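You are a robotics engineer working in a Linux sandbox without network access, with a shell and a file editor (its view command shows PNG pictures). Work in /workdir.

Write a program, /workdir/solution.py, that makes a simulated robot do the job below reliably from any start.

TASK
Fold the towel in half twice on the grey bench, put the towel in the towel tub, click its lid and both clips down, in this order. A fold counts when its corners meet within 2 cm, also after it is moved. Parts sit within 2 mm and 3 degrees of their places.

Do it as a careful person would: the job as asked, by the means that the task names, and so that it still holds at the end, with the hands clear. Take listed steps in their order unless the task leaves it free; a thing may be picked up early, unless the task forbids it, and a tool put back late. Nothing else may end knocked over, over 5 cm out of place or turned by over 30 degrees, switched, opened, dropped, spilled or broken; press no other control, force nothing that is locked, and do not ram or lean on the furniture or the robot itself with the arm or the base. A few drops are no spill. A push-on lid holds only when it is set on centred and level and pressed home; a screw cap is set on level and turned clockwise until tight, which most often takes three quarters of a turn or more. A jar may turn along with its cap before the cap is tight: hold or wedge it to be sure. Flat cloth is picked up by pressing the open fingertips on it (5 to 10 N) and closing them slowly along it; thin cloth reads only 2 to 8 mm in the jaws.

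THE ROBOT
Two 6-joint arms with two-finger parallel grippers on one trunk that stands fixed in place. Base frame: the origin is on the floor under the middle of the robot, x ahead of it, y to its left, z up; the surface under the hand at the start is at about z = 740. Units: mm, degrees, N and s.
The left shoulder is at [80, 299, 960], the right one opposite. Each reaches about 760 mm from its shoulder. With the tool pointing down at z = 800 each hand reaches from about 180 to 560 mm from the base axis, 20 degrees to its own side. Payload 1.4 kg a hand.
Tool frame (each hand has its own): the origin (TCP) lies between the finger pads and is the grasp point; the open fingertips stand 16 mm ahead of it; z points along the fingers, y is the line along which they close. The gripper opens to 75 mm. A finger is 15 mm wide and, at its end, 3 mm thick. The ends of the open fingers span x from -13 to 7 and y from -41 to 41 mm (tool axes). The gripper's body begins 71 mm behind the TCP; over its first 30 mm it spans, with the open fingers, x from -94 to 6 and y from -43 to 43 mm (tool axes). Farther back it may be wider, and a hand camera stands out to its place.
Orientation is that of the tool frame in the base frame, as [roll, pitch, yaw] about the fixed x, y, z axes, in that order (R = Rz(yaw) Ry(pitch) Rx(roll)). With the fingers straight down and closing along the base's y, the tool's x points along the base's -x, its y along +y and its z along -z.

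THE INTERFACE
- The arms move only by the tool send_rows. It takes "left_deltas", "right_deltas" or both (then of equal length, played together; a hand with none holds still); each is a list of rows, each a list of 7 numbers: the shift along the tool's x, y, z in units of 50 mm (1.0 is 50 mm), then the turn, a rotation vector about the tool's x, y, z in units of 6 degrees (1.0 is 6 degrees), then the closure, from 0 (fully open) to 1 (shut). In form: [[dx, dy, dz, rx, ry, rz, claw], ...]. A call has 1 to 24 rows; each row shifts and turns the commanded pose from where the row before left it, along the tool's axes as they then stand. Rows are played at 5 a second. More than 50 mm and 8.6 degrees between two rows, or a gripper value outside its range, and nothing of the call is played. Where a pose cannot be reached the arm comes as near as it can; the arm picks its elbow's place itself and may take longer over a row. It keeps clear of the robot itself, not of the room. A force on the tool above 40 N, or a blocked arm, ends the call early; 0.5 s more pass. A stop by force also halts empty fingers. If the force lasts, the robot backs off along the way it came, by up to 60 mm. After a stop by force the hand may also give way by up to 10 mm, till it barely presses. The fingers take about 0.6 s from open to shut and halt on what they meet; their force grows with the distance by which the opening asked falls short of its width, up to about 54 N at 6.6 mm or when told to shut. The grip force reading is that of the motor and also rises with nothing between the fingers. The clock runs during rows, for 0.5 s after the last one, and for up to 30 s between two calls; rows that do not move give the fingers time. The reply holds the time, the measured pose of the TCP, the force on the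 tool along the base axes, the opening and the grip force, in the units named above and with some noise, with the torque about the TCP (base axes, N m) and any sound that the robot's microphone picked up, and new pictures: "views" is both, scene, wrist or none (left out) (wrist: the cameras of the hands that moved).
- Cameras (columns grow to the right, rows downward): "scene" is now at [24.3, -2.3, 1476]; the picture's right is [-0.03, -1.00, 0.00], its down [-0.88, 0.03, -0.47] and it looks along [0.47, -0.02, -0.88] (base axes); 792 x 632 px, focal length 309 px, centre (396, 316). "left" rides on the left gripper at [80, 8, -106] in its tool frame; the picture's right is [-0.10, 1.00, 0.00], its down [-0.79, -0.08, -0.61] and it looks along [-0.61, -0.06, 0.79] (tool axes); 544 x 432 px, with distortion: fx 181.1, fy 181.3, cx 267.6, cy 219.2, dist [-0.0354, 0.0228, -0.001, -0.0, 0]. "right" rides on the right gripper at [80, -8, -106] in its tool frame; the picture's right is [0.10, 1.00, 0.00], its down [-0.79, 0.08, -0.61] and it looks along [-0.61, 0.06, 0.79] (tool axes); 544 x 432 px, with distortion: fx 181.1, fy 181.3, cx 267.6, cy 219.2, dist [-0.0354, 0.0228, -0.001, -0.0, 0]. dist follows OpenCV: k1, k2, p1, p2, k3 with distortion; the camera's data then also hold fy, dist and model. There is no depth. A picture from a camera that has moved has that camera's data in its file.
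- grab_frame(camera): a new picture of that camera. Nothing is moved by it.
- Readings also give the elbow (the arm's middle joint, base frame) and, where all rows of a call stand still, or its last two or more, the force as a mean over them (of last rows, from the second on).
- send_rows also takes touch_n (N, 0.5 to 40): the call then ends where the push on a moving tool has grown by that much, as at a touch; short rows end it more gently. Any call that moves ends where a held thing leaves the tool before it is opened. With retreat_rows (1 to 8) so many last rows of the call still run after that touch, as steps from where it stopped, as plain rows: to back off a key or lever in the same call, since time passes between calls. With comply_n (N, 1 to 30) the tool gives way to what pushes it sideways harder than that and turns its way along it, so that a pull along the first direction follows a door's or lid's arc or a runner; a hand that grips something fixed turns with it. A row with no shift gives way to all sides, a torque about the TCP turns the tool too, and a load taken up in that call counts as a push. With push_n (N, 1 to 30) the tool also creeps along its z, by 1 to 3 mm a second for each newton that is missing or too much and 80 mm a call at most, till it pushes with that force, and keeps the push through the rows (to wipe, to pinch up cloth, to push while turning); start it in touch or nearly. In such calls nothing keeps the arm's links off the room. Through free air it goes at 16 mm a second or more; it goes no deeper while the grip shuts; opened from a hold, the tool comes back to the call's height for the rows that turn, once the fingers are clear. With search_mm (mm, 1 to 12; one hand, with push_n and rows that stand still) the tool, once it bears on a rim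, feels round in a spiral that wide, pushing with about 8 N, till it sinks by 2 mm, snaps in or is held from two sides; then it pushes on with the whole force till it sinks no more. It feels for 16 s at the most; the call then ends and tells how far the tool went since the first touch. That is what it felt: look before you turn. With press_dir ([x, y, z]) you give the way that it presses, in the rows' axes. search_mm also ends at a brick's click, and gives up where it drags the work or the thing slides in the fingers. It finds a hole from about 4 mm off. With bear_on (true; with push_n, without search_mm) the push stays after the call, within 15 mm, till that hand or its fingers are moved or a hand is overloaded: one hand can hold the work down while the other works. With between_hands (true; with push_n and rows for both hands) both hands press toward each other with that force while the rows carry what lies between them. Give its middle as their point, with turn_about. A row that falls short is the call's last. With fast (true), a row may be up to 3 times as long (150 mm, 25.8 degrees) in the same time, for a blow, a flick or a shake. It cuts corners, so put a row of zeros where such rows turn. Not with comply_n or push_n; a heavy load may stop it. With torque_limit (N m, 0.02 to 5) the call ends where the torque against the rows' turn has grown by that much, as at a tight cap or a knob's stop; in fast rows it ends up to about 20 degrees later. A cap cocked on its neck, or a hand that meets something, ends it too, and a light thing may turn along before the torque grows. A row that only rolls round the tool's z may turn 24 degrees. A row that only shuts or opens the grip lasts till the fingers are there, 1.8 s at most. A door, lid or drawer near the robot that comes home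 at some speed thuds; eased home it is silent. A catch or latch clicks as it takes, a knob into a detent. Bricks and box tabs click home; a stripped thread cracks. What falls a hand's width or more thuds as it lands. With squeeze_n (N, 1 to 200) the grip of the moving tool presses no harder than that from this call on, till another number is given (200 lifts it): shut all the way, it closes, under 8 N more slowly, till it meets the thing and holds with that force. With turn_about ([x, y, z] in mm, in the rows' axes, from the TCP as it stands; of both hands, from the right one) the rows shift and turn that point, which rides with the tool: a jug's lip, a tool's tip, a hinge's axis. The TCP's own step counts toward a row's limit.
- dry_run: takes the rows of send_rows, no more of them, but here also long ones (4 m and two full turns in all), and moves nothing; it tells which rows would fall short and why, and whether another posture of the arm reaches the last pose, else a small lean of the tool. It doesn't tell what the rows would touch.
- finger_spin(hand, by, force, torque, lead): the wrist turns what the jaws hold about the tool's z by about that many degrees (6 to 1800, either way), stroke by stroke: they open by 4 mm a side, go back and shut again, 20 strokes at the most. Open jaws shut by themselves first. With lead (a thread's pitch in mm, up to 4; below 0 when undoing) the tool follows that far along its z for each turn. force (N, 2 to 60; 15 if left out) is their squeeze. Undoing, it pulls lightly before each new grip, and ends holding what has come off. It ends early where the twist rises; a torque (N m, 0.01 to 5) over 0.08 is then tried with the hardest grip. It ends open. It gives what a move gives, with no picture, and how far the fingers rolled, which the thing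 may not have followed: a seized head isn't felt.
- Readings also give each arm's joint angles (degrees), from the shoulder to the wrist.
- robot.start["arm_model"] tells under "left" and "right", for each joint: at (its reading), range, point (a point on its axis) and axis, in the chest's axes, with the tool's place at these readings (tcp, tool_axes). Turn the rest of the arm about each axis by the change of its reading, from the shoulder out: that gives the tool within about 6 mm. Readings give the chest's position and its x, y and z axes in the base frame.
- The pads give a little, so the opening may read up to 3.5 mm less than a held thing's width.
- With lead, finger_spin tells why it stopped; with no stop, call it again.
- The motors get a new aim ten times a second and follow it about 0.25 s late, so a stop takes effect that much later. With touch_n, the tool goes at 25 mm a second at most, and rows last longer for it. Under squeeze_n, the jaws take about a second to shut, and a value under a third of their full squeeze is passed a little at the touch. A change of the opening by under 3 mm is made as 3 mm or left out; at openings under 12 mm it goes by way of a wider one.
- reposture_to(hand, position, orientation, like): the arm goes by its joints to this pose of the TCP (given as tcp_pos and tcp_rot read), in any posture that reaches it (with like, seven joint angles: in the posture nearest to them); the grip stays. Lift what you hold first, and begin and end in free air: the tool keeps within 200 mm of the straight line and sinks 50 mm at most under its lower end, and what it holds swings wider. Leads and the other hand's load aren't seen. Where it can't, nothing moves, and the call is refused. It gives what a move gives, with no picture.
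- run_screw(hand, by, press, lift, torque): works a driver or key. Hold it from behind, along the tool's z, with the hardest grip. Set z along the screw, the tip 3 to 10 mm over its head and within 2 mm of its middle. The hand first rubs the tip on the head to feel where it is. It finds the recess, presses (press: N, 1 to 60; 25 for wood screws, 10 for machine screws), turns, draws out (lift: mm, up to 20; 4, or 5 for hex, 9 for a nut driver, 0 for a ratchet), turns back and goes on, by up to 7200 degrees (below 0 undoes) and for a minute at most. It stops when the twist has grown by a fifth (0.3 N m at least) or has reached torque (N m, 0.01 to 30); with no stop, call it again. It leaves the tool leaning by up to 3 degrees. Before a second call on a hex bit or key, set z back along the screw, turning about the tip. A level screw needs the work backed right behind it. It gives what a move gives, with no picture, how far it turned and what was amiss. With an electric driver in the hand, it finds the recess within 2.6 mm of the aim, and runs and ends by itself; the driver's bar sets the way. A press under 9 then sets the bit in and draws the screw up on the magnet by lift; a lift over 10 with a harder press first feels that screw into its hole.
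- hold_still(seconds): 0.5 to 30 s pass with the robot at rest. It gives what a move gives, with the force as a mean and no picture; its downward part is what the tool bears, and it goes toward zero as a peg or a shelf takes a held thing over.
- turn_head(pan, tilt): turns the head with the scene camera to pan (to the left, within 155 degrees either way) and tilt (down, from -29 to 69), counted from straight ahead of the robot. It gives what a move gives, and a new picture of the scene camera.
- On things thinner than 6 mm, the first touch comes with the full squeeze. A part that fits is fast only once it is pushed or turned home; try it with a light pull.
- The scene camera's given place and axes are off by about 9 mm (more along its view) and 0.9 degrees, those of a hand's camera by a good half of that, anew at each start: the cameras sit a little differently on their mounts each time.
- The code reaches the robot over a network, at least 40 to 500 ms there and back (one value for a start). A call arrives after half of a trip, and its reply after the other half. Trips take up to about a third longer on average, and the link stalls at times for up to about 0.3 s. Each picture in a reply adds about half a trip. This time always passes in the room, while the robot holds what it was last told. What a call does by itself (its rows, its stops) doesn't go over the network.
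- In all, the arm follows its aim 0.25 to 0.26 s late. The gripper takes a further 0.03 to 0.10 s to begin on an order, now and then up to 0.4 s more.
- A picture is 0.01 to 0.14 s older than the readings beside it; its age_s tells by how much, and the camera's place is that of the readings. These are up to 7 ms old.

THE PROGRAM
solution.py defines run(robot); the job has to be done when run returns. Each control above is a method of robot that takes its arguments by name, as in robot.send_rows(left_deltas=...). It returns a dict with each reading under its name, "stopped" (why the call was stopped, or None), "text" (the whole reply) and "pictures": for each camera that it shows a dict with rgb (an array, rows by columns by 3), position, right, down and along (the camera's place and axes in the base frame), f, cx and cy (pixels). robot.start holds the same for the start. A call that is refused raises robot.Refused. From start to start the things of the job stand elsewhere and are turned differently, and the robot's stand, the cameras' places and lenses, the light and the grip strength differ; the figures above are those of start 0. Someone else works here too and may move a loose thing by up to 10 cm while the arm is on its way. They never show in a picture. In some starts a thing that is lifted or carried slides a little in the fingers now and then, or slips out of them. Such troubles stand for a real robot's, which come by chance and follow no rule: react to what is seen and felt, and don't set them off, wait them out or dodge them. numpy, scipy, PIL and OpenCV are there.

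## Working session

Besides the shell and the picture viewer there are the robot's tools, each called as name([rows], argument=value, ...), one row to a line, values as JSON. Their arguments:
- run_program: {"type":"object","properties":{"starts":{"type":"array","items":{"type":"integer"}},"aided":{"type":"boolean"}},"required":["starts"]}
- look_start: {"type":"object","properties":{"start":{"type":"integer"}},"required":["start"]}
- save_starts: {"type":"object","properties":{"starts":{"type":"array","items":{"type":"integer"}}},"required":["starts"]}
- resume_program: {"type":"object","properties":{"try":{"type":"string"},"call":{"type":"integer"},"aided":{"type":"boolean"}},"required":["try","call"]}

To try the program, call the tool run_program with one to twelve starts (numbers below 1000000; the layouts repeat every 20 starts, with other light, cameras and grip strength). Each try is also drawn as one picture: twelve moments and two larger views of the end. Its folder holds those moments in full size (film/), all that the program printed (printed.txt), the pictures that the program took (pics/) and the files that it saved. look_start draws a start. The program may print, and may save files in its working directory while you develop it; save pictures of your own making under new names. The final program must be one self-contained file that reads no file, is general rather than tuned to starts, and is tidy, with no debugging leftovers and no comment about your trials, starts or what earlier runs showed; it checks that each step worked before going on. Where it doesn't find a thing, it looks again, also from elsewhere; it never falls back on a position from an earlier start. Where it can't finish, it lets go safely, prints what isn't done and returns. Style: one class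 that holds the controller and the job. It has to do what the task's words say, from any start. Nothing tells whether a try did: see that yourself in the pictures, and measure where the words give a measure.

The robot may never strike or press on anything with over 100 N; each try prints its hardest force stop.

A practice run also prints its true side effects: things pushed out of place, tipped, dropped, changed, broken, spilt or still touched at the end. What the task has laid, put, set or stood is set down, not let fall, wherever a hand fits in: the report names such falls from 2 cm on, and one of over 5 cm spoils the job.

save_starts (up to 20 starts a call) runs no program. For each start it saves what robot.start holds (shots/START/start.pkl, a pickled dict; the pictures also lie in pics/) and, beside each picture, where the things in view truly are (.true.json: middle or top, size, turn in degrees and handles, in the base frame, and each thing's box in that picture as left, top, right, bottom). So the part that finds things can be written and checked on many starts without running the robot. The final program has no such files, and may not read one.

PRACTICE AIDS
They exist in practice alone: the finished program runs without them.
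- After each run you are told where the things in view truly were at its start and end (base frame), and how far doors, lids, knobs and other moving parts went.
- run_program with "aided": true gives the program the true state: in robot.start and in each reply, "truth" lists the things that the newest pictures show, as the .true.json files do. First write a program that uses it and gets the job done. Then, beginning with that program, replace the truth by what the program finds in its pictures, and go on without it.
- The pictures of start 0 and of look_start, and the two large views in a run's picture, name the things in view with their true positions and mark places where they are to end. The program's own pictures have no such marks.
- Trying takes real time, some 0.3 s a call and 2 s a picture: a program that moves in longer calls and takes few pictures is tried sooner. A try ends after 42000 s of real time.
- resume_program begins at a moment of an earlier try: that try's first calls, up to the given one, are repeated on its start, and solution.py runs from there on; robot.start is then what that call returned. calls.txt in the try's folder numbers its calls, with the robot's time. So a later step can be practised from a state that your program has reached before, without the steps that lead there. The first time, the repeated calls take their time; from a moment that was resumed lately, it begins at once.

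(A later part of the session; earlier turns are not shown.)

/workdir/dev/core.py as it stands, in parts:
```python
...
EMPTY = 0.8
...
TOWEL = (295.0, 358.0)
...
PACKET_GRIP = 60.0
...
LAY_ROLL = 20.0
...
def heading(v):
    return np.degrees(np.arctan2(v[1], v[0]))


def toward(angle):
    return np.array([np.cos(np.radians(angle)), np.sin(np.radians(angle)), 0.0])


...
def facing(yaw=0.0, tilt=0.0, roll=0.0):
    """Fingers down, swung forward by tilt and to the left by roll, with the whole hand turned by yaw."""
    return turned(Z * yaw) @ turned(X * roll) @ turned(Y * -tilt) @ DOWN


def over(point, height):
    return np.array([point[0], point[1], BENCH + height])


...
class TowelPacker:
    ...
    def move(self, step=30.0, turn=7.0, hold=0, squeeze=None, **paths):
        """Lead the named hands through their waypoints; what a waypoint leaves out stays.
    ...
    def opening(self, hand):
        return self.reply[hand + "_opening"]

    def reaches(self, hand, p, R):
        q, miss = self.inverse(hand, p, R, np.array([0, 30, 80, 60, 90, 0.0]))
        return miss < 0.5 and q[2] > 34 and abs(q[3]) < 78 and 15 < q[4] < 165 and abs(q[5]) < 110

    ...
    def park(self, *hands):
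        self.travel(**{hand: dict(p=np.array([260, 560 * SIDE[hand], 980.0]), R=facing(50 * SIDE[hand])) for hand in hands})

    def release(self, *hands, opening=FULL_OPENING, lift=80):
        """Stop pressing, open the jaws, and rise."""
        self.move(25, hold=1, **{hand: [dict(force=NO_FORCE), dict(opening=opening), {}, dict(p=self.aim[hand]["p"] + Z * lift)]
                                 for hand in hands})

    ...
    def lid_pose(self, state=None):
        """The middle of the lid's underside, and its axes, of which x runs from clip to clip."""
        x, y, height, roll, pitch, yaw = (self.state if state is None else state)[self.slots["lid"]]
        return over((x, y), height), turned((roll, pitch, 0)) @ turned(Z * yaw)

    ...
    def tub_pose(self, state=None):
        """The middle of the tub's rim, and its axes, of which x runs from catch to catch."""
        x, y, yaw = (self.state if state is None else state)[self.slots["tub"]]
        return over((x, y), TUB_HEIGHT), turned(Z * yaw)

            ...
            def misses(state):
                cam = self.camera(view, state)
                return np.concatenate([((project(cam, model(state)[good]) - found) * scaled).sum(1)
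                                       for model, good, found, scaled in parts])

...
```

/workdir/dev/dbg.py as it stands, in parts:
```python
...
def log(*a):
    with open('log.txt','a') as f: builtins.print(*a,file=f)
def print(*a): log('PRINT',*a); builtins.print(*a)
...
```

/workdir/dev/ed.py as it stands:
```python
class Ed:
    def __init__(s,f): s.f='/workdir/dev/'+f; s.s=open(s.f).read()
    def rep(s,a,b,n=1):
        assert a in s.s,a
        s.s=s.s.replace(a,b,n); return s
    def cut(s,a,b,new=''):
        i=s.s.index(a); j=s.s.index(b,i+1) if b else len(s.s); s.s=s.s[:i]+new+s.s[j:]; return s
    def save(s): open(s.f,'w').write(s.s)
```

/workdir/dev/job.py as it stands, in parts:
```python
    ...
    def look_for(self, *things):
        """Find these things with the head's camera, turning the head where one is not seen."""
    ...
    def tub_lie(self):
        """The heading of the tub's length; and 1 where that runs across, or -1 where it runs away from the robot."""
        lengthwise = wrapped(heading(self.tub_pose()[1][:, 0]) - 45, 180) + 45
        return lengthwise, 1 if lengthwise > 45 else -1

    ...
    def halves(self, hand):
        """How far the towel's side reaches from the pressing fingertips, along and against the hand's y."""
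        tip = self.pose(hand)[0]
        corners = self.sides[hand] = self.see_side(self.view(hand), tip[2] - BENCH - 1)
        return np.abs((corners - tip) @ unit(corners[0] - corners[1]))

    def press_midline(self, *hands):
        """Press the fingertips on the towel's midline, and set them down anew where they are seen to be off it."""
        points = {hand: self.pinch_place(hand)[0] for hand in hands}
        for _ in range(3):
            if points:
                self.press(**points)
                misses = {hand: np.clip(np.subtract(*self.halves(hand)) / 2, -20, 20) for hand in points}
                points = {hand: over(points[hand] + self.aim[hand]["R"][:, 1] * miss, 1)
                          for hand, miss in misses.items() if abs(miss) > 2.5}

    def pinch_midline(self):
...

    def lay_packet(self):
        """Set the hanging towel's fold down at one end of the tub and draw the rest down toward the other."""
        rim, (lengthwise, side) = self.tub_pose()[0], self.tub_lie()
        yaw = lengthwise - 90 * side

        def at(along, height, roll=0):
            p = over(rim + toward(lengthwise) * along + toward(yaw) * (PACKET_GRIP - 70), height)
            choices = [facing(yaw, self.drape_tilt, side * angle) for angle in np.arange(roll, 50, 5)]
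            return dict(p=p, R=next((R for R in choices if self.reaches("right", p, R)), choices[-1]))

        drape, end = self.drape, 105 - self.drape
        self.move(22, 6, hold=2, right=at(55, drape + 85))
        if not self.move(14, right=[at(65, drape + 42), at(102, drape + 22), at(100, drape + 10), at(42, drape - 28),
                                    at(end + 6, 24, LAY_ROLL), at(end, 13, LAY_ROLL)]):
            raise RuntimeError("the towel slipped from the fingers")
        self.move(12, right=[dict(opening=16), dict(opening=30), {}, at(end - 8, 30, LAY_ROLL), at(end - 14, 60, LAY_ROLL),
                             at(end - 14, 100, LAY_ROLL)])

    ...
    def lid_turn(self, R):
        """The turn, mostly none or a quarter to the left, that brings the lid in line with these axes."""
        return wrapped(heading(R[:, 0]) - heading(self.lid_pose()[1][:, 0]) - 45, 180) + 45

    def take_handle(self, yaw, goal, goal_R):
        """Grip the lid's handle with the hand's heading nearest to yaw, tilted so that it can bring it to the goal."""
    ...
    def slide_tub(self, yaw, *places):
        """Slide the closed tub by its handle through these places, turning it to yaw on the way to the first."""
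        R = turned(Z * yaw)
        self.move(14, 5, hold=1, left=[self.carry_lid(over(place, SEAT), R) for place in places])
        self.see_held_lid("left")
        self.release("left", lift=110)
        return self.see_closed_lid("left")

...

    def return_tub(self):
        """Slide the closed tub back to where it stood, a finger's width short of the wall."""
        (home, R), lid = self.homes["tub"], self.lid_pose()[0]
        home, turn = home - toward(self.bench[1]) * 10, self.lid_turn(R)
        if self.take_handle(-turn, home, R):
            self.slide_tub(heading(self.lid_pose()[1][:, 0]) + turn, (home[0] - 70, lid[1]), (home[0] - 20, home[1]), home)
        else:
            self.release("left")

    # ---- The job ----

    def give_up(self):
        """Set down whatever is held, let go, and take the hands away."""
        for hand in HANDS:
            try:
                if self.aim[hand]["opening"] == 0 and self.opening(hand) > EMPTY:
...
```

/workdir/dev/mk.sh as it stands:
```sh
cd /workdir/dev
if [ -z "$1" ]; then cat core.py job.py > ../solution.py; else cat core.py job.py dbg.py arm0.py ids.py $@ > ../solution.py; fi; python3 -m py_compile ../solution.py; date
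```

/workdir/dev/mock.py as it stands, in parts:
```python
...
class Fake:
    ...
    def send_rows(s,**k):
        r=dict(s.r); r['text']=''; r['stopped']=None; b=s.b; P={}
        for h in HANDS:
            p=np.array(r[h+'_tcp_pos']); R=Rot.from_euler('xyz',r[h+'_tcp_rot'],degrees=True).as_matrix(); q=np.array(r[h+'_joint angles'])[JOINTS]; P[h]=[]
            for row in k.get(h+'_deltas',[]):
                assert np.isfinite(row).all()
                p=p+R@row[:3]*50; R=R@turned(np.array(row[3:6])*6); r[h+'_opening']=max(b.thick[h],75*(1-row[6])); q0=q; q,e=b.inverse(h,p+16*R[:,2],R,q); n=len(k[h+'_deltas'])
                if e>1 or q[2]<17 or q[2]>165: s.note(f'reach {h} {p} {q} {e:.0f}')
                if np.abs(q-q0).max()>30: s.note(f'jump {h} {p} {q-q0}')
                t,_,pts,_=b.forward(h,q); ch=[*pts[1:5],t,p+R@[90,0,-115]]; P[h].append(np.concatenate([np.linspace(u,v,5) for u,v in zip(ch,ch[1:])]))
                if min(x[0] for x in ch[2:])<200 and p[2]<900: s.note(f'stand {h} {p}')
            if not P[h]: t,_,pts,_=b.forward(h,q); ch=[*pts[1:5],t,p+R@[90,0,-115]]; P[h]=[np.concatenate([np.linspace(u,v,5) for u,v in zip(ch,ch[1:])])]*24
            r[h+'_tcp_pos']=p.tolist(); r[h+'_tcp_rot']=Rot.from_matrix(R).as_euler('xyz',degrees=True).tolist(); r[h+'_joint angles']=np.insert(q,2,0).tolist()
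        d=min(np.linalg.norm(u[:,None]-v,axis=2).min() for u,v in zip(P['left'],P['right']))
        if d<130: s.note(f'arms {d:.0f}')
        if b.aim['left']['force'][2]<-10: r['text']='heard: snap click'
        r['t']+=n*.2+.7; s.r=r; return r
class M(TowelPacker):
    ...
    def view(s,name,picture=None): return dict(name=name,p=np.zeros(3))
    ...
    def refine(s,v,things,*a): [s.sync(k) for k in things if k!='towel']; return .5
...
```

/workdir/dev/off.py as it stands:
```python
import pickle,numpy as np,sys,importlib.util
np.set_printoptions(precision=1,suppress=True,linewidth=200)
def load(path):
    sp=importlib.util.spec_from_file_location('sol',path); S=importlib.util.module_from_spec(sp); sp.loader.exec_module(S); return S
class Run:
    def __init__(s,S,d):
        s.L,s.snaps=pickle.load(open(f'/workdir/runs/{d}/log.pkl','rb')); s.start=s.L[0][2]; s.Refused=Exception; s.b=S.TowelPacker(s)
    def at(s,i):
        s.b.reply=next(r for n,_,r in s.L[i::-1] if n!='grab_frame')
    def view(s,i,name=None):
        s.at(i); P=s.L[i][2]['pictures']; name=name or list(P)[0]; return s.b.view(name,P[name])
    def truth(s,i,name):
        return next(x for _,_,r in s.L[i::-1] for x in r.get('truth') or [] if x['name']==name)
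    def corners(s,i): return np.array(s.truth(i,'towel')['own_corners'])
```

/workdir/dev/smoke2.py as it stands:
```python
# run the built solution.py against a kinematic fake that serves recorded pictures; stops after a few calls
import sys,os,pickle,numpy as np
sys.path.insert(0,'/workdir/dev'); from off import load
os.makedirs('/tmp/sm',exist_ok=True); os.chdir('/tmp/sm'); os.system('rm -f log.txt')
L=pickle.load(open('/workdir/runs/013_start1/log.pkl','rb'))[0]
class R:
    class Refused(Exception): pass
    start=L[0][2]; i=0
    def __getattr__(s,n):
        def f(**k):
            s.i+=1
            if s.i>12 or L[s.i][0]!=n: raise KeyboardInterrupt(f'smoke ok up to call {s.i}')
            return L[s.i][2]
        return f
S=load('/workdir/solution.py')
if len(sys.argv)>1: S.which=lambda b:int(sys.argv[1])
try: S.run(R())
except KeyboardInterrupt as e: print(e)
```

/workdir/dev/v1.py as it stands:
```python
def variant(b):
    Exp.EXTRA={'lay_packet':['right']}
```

```bash
cd /workdir/dev && sed -i "s/if b.aim\['left'\]\['force'\]\[2\]<-10:/if min(b.aim[h]['force'][2] for h in HANDS)<-10:/" mock.py && python3 mock.py | cut -c1-120 | grep -v "^[0-9]* t[0-9]* home \[-10. *-*0.\] -*0 \['lay" ; cat > mv.py <<'E'
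# when were tub or lid moved with no hand on them?
import sys,re,glob,pickle,numpy as np
np.set_printoptions(precision=0,suppress=True)
for b in sys.argv[1:]:
  for d in sorted(glob.glob(f'/workdir/runs/{b}_start*'),key=lambda d:int(d.split('start')[1])):
    try: L=pickle.load(open(d+'/log.pkl','rb'))
    except Exception: continue
    if isinstance(L,tuple): L=L[0]
    last={}; prev=None
    for i,(n,k,r) in enumerate(L):
        for x in r.get('truth') or []:
            if x['name'] in('towel tub','blue tub lid','crumpled t-shirt'):
                c=np.array(x['centre']); o=last.get(x['name']); last[x['name']]=c
                if o is not None and np.linalg.norm(c-o)>12 and 'left_opening' in r and min(r['left_opening'],prev['left_opening'])>20 or (o is not None and np.linalg.norm(c-o)>12 and r.get('t',999)<90):
                    print(d.split('/')[-1],i,'t %.0f-%.0f'%(prev['t'],r.get('t',0)),x['name'],o,c-o,'L',np.array(prev['left_tcp_pos']),np.array(r.get('left_tcp_pos',0)),'R',np.array(r.get('right_tcp_pos',0)))
        if 'left_opening' in r: prev=r
E
python3 mv.py 013 015 016 017 018
```

```text
0 t221 home [-11.   0.] 0 ['lay_packet: T*[380. -65.] tilt 15/14', 'set_lid: lid [  0.  -0. -51.] 0']
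3 t237 home [-11.   0.] 0 ['second_fold: jump left [480.7 -40.2 887.8] [ -1.4 -16.5  30.1 -13.4   2.4   5.7]', 'lay_pack
4 t219 home [-13.   1.] -0 ['lay_packet: T*[ 380. -125.] tilt 15/14', 'set_lid: lid [ -0.   0. -51.] 0']
5 t232 home [-13.  -0.] 0 ['park: stand left [341.7 113.6 895.3]', 'lay_packet: T*[390. -30.] tilt 15/14', 'set_lid: lid
6 t226 home [-12.   1.] -0 ['lay_packet: T*[ 380. -108.] tilt 15/14', 'set_lid: lid [ -0.   0. -51.] -0']
7 t225 home [-13.   1.] -0 ['lay_packet: T*[ 380. -126.] tilt 15/14', 'set_lid: lid [ -0.   0. -51.] -0']
9 t240 home [-12.  -0.] 0 ['lay_packet: T*[394. -30.] tilt 15/14', 'set_lid: lid [ -0.   0. -51.] 0']
11 t242 home [-12.   0.] -0 ['lay_packet: T*[ 397. -102.] tilt 15/14', 'set_lid: lid [ -0.   0. -51.] -0']
13 t230 home [-12.  -0.] 0 ['lay_packet: T*[397. -30.] tilt 15/14', 'set_lid: lid [ -0.   0. -51.] -0']
14 t228 home [-13.   1.] -0 ['lay_packet: T*[390. -71.] tilt 15/14', 'set_lid: lid [ -0.   0. -51.] -0']
15 t244 home [-11.   0.] -0 ['second_fold: jump left [503.6   5.7 887.8] [ -1.3 -16.7  30.6 -14.5   2.4   6.1]', 'lay_pa
17 t221 home [-13.   1.] -0 ['lay_packet: T*[ 380. -138.] tilt 15/14', 'set_lid: lid [ -0.   0. -51.] 0']
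18 t241 home [-12.  -0.] 0 ['lay_packet: T*[400. -30.] tilt 15/14', 'set_lid: lid [ -0.   0. -51.] 0']
19 t220 home [-11.   0.] -0 ['lay_packet: T*[ 380. -145.] tilt 15/14', 'set_lid: lid [ -0.   0. -51.] 0']Traceback (most recent call last):
  File "/workdir/dev/mv.py", line 13, in <module>
    c=np.array(x['centre']); o=last.get(x['name']); last[x['name']]=c
               ~^^^^^^^^^^
KeyError: 'centre'
```

```bash
cd /workdir/dev && sed -i "s/'crumpled t-shirt'):/'crumpled t-shirt') and 'centre' in x:/" mv.py && python3 mv.py 013 015 016 017 018
```

```text
013_start0 110 t 246-252 towel tub [410. 178. 769.] [191.  97.   0.] L [405. 175. 827.] [595. 278. 827.] R [ 262. -556.  994.]
013_start0 110 t 246-252 blue tub lid [410. 178. 808.] [191.  97.   0.] L [405. 175. 827.] [595. 278. 827.] R [ 262. -556.  994.]
013_start1 137 t 300-304 towel tub [413. 192. 769.] [180.  40.   0.] L [411. 188. 828.] [592. 232. 829.] R [ 259. -558.  992.]
013_start1 137 t 300-304 blue tub lid [413. 192. 808.] [180.  40.   0.] L [411. 188. 828.] [592. 232. 829.] R [ 259. -558.  992.]
013_start2 101 t 202-205 towel tub [411. 120. 769.] [147. -14.   0.] L [404. 112. 832.] [554. 101. 834.] R [ 254. -558.  992.]
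013_start2 101 t 202-205 blue tub lid [411. 120. 808.] [147. -14.   0.] L [404. 112. 832.] [554. 101. 834.] R [ 254. -558.  992.]
013_start12 99 t 200-206 towel tub [410. 184. 769.] [175. 130.   0.] L [406. 185. 822.] [582. 316. 823.] R [ 282. -560.  994.]
013_start12 99 t 200-206 blue tub lid [410. 184. 808.] [175. 130.   0.] L [406. 185. 822.] [582. 316. 823.] R [ 282. -560.  994.]
018_start22 113 t 268-272 towel tub [409. 121. 769.] [149. -14.   0.] L [403. 114. 831.] [555. 104. 832.] R [ 250. -558.  992.]
018_start22 113 t 268-272 blue tub lid [409. 121. 808.] [149. -14.   0.] L [403. 114. 831.] [555. 104. 832.] R [ 250. -558.  992.]
018_start29 105 t 270-277 towel tub [426. 182. 769.] [222. 131.   0.] L [419. 175. 834.] [645. 316. 835.] R [ 246. -553.  998.]
018_start29 105 t 270-277 blue tub lid [426. 182. 808.] [222. 131.   0.] L [419. 175. 834.] [645. 316. 835.] R [ 246. -553.  998.]
018_start30 140 t 306-312 towel tub [399. 104. 769.] [168.  80.   0.] L [394. 103. 826.] [562. 184. 826.] R [ 272. -557.  996.]
018_start30 140 t 306-312 blue tub lid [399. 104. 808.] [168.  80.   0.] L [394. 103. 826.] [562. 184. 826.] R [ 272. -557.  996.]
018_start36 99 t 215-220 towel tub [395. 178. 769.] [191.  87.   0.] L [393. 181. 823.] [585. 267. 824.] R [ 259. -550.  994.]
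018_start36 99 t 215-220 blue tub lid [395. 178. 808.] [191.  87.   0.] L [393. 181. 823.] [585. 267. 824.] R [ 259. -550.  994.]
018_start39 137 t 289-293 towel tub [402. 100. 769.] [207.  47.   0.] L [394.  97. 821.] [603. 148. 822.] R [ 269. -558.  988.]
018_start39 137 t 289-293 blue tub lid [402. 100. 808.] [207.  47.   0.] L [394.  97. 821.] [603. 148. 822.] R [ 269. -558.  988.]
```

```bash
cd /workdir/dev && cat > mv.py <<'E'
# first jumps of tub and lid
import sys,re,glob,pickle,numpy as np
np.set_printoptions(precision=0,suppress=True,linewidth=200)
for b in sys.argv[1:]:
  for d in sorted(glob.glob(f'/workdir/runs/{b}_start*'),key=lambda d:int(d.split('start')[1])):
    try: L=pickle.load(open(d+'/log.pkl','rb')); names={int(i):n for i,n in re.findall(r'#(\d+) t\d+ r\d+ (\w+)',open(d+'/log.txt').read())}
    except Exception: continue
    if isinstance(L,tuple): L=L[0]
    last={}
    nm=lambda i:names.get(min([k for k in names if k>=i],default=0))
    for i,(n,k,r) in enumerate(L):
        for x in r.get('truth') or []:
            if x['name'] in('towel tub','blue tub lid','crumpled t-shirt') and 'centre' in x:
                c=np.array(x['centre']); o=last.get(x['name']); last[x['name']]=c,i,x.get('yaw')
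                if o and np.linalg.norm(c-o[0])>12 and not {nm(j) for j in range(o[1]+1,i+1) if L[j][0]=='send_rows'}&{'fetch_tub','set_lid','slide_tub','put_lid_on'}:
                    print(d.split('/')[-1],x['name'],o[1],nm(o[1]),'->',i,nm(i),o[0],c-o[0],o[2],x.get('yaw'))
E
python3 mv.py 013 015 016 017 018
```

```text
013_start17 towel tub 39 take_tub -> 40 take_tub [607. 186. 769.] [-22. -56.   0.] -84.0 -84.0
018_start23 towel tub 47 take_tub -> 48 take_tub [652. 154. 769.] [ -9. -81.   0.] 69.0 69.0
018_start28 blue tub lid 59 take_handle -> 60 take_handle [335. 210. 758.] [68.  8.  0.] -97.0 -92.0
018_start29 towel tub 39 take_tub -> 40 take_tub [657. 331. 769.] [ 10. -67.   0.] -100.0 -100.0
018_start33 towel tub 41 take_tub -> 42 take_tub [643. 328. 769.] [ 22. -46.   0.] -7.0 -7.0
```

```bash
cd /workdir/dev && for s in 22 25; do echo == $s; awk '/take_handle/{f=1} /slide_tub/{f=0} f' ../runs/018_start$s/log.txt | head -42 | sed 's/| d [0-9].*top [0-9]*/|/' | cut -c1-200; done; grep -l "left the tool" ../runs/01[3-8]*/log.txt | wc -l;  grep -h -B0 "LOST" ../runs/01[3-8]*/log.txt | cut -c1-150
```

```text
== 22
#67 t174 r1830 take_handle  l(282 186 132) e3 o45.8 | 
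    refine (left (lid) 0.57)(279 186 0.00 -0.01 0.00 94)
#69 t178 r1841 take_handle  l(280 186 20.9) e1 o15.4 | lid(285 181 750 -88 0) clips 100 100
    refine (left (lid) 0.50)(280 186 0.08 -0.35 0.17 94)
   >> 71 ['stopped in row 5 (left hand): the held thing left the tool']
#71 t180 r1856 set_lid LOST l(279 186 92) e0 o0.0 | lid(281 183 750 -87 0) clips 99 99
#72 t183 r1862 release  l(278 186 170) e2 o74.9 | 
#73 t188 r1874 park  l(260 558 240) e2 o74.9 | 
    refine (scene (lid) 0.54)(276 188 -0.00 -0.00 -0.00 94)
    refine (scene (tub) 0.96)(381 -109 94)
#75 t195 r1895 take_handle  l(277 188 132) e2 o44.2 | 
    refine (left (lid) 0.58)(276 187 0.00 -0.00 0.00 94)
#77 t199 r1911 take_handle  l(277 188 22.3) e2 o15.4 | lid(282 183 750 -87 0) clips 99 99
    refine (left (lid) 0.52)(277 187 -0.17 -0.31 0.23 94)
#79 t205 r1939 set_lid  l(379 -107 93) e3 o15.4 | lid-tub(-1.5 3.0 21.0 0.00 1) clips 99 99
    refine (left (lid) 0.54)(379 -107 71 0.28 0.59 94)
    refine (scene (lid) 0.35)(379 -107 70 0.54 0.73 94)
#82 t207 r1950 set_lid  l(380 -107 85) e7 o15.4 | lid-tub(-1.0 2.0 12.5 0.00 1) clips 99 99
    refine (left (lid) 0.54)(380 -108 62 0.03 0.24 93)
    refine (scene (lid) 0.36)(380 -107 61 0.28 0.38 93)
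#85 t209 r1962 set_lid  l(381 -108 87) e9 o15.4 | lid-tub(0.00 1.0 15.0 0.00 1) clips 99 99
#86 t211 r1970 set_lid  l(379 -108 72) e9 o15.4 | lid-tub(-1.0 0.00 1.5 0.00 0) clips 99 99
   >> 87 ['heard: snap']
#87 t214 r1983 set_lid  l(379 -111 72) e8 o15.4 | tub(374 -119 769 92 0) lid-tub(0.50 0.00 0.00 0.00 0) clips 99 99
#88 t216 r1991 set_lid  l(378 -110 70) e11 o15.4 | 
#89 t218 r1999 set_lid  l(380 -110 72) e8 o15.4 | lid-tub(0.50 0.00 0.50 0.00 0) clips 99 99
    refine (left (lid) 0.54)(380 -111 49 -0.47 0.37 93)
    refine (scene (lid) 0.37)(379 -112 49 -0.36 0.40 93)
#109 t264 r2184 take_handle  l(407 131 180) e1 o74.9 | 
    refine (left (lid) 0.54)(407 131 49 -0.00 0.01 92)
#111 t268 r2198 take_handle  l(407 130 72) e2 o59.5 | lid-tub(-0.50 0.00 0.50 0.00 0) clips -0 -0
    refine (left (lid) 0.43)(407 131 49 -0.26 0.38 92)
== 25
#62 t154 r1603 take_handle  l(386 329 133) e2 o44.6 | 
    refine (left (lid) 0.60)(385 329 -0.00 0.00 0.00 85)
#64 t157 r1613 take_handle  l(385 329 22.0) e1 o15.4 | lid(382 328 750 -95 0) clips 100 100
    refine (left (lid) 0.54)(385 329 -0.95 0.23 -0.26 85)
   >> 66 ['stopped in row 5 (left hand): the held thing left the tool']
#66 t159 r1622 set_lid LOST l(383 329 94) e0 o0.0 | lid(380 328 750 -95 0) clips 99 98
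#67 t161 r1628 release  l(381 328 171) e3 o74.5 | 
#68 t167 r1640 park  l(260 560 239) e1 o74.5 | 
    refine (scene (lid) 0.82)(385 328 -0.00 0.00 0.00 85)
    refine (scene (tub) 0.92)(400 -36 -0.61)
#70 t173 r1665 take_handle  l(386 330 133) e3 o45.1 | 
    refine (left (lid) 0.60)(384 328 -0.00 0.00 0.00 85)
#72 t177 r1678 take_handle  l(383 330 22.2) e2 o15.4 | 
    refine (left (lid) 0.54)(384 329 -0.58 0.19 -0.20 85)
#75 t184 r1708 set_lid  l(399 -33 95) e3 o15.4 | lid-tub(0.00 5.0 22.0 0.00 1) clips 99 98
    refine (left (lid) 0.54)(398 -33 72 0.07 0.62 179)
    refine (scene (lid) 0.61)(399 -32 71 0.36 0.90 179)
#78 t185 r1716 set_lid  l(399 -35 87) e5 o15.4 | lid-tub(0.00 2.5 13.5 1.0 1) clips 99 98
    refine (left (lid) 0.54)(399 -35 64 -0.15 -0.08 179)
    refine (scene (lid) 0.56)(400 -35 63 0.12 0.20 180)
#81 t186 r1725 set_lid  l(399 -37 88) e6 o15.4 | lid-tub(0.00 0.50 15.0 0.00 1) clips 99 98
#82 t188 r1733 set_lid  l(398 -39 75) e4 o15.4 | lid-tub(-1.0 -0.50 2.0 0.00 1) clips 99 98
   >> 83 ['heard: snap']
#83 t191 r1747 set_lid  l(399 -41 74) e4 o15.4 | tub(396 -37 769 0.00 0) lid-tub(0.00 -0.50 0.50 0.00 0) clips 99 98
#84 t192 r1754 set_lid  l(396 -41 71) e7 o15.4 | 
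#85 t194 r1764 set_lid  l(398 -40 74) e4 o15.4 | lid-tub(0.00 0.00 0.50 0.00 0) clips 99 98
    refine (left (lid) 0.53)(398 -40 50 -0.67 0.29 179)
    refine (scene (lid) 0.54)(398 -41 50 -0.44 0.50 179)
#106 t240 r1958 take_handle  l(427 194 180) e1 o44.2 | 
    refine (left (lid) 0.63)(427 193 49 -0.00 -0.00 89)
#108 t243 r1970 take_handle  l(427 194 72) e2 o15.4 | tub(423 194 769 -91 0) lid-tub(0.50 0.00 0.00 0.00 0) clips -0 -0
    refine (left (lid) 0.48)(428 193 49 -0.26 -0.22 89)
9
#67 t160 r1111 set_lid LOST l(343 209 106) e0 o0.0 | lid(336 229 750 94 0) clips 98 97
--
#71 t180 r1856 set_lid LOST l(279 186 92) e0 o0.0 | lid(281 183 750 -87 0) clips 99 99
--
#66 t159 r1622 set_lid LOST l(383 329 94) e0 o0.0 | lid(380 328 750 -95 0) clips 99 98
```

```bash
cd /workdir/dev && python3 - <<'E'
from ed import Ed
e=Ed('job.py')
e.cut('    def lay_packet(self):','        if not self.move(14, right=[at(65','''    def lay_packet(self):
        """Set the hanging towel's fold down at one end of the tub and draw the rest down toward the other."""

        def at(along, height, roll=0):
            lengthwise, side = self.tub_lie()
            yaw = lengthwise - 90 * side
            p = over(self.tub_pose()[0] + toward(lengthwise) * along + toward(yaw) * (PACKET_GRIP - 70), height)
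            choices = [facing(yaw, self.drape_tilt, side * angle) for angle in np.arange(roll, 50, 5)]
            return dict(p=p, R=next((R for R in choices if self.reaches("right", p, R)), choices[-1]))

        drape, end, aside = self.drape, 105 - self.drape, self.aim["right"]
        self.move(22, 6, hold=2, right=at(55, drape + 85))
        if not self.refine(self.view("scene"), ("tub",), (3, 2, 1.5), 0.15):
            self.move(22, 6, right=aside)
            self.look_for("tub")
            self.move(22, 6, hold=2, right=at(55, drape + 85))
''')
e.rep('''        if not self.move(14, right=[at(65, drape + 42), at(102, drape + 22), at(100, drape + 10), at(42, drape - 28),
                                    at(end + 6, 24, LAY_ROLL), at(end, 13, LAY_ROLL)]):
''','''        way = [at(65, drape + 42), at(102, drape + 22), at(100, drape + 10), at(42, drape - 28),
               at(end + 6, 24, LAY_ROLL), at(end, 13, LAY_ROLL)]
        if self.opening("right") < EMPTY or not self.move(14, right=way):
''')
e.cut('    def return_tub(self):','    # ---- The job','''    def return_tub(self):
        """Slide the closed tub back to where it stood, a finger's width short of the wall."""
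        home, R = self.homes["tub"]
        home = home - toward(self.bench[1]) * 10
        for _ in range(3):
            if self.take_handle(-self.lid_turn(R), home, R):
                lid, lid_R = self.lid_pose()
                self.slide_tub(heading(lid_R[:, 0]) + self.lid_turn(R), (home[0] - 70, lid[1]), (home[0] - 20, home[1]), home)
                return
            self.release("left")
            self.park("left")
            self.look_for("closed_lid")
        raise RuntimeError("cannot grip the lid's handle")

''')
e.rep('''                misses = {hand: np.clip(np.subtract(*self.halves(hand)) / 2, -20, 20) for hand in points}
                points = {hand: over(points[hand] + self.aim[hand]["R"][:, 1] * miss, 1)
                          for hand, miss in misses.items() if abs(miss) > 2.5}
''','''                halves = {hand: self.halves(hand) for hand in points}
                points = {hand: over(points[hand] + self.aim[hand]["R"][:, 1] * np.clip((a - b) / 2, -20, 20), 1)
                          for hand, (a, b) in halves.items() if abs(a - b) > 5 and abs(a + b - TOWEL[0]) < 35}
''')
e.save()
E
python3 mock.py 0 3 5 15 | cut -c1-200; sh mk.sh v1.py && python3 smoke2.py
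```

```text
0 t221 home [-11.   0.] 0 ['lay_packet: T*[380. -65.] tilt 15/14', 'set_lid: lid [  0.  -0. -51.] 0']
3 t237 home [-11.   0.] 0 ['second_fold: jump left [480.7 -40.2 887.8] [ -1.4 -16.5  30.1 -13.4   2.4   5.7]', 'lay_packet: T*[ 399. -138.] tilt 15/14', 'set_lid: lid [ -0.   0. -51.] 0']
5 t232 home [-13.  -0.] 0 ['park: stand left [341.7 113.6 895.3]', 'lay_packet: T*[390. -30.] tilt 15/14', 'set_lid: lid [ -0.   0. -51.] -0']
15 t244 home [-11.   0.] -0 ['second_fold: jump left [503.6   5.7 887.8] [ -1.3 -16.7  30.6 -14.5   2.4   6.1]', 'lay_packet: T*[439. -97.] tilt 15/14', 'set_lid: lid [ -0.   0. -51.] -0']
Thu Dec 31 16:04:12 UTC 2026
smoke ok up to call 9
```

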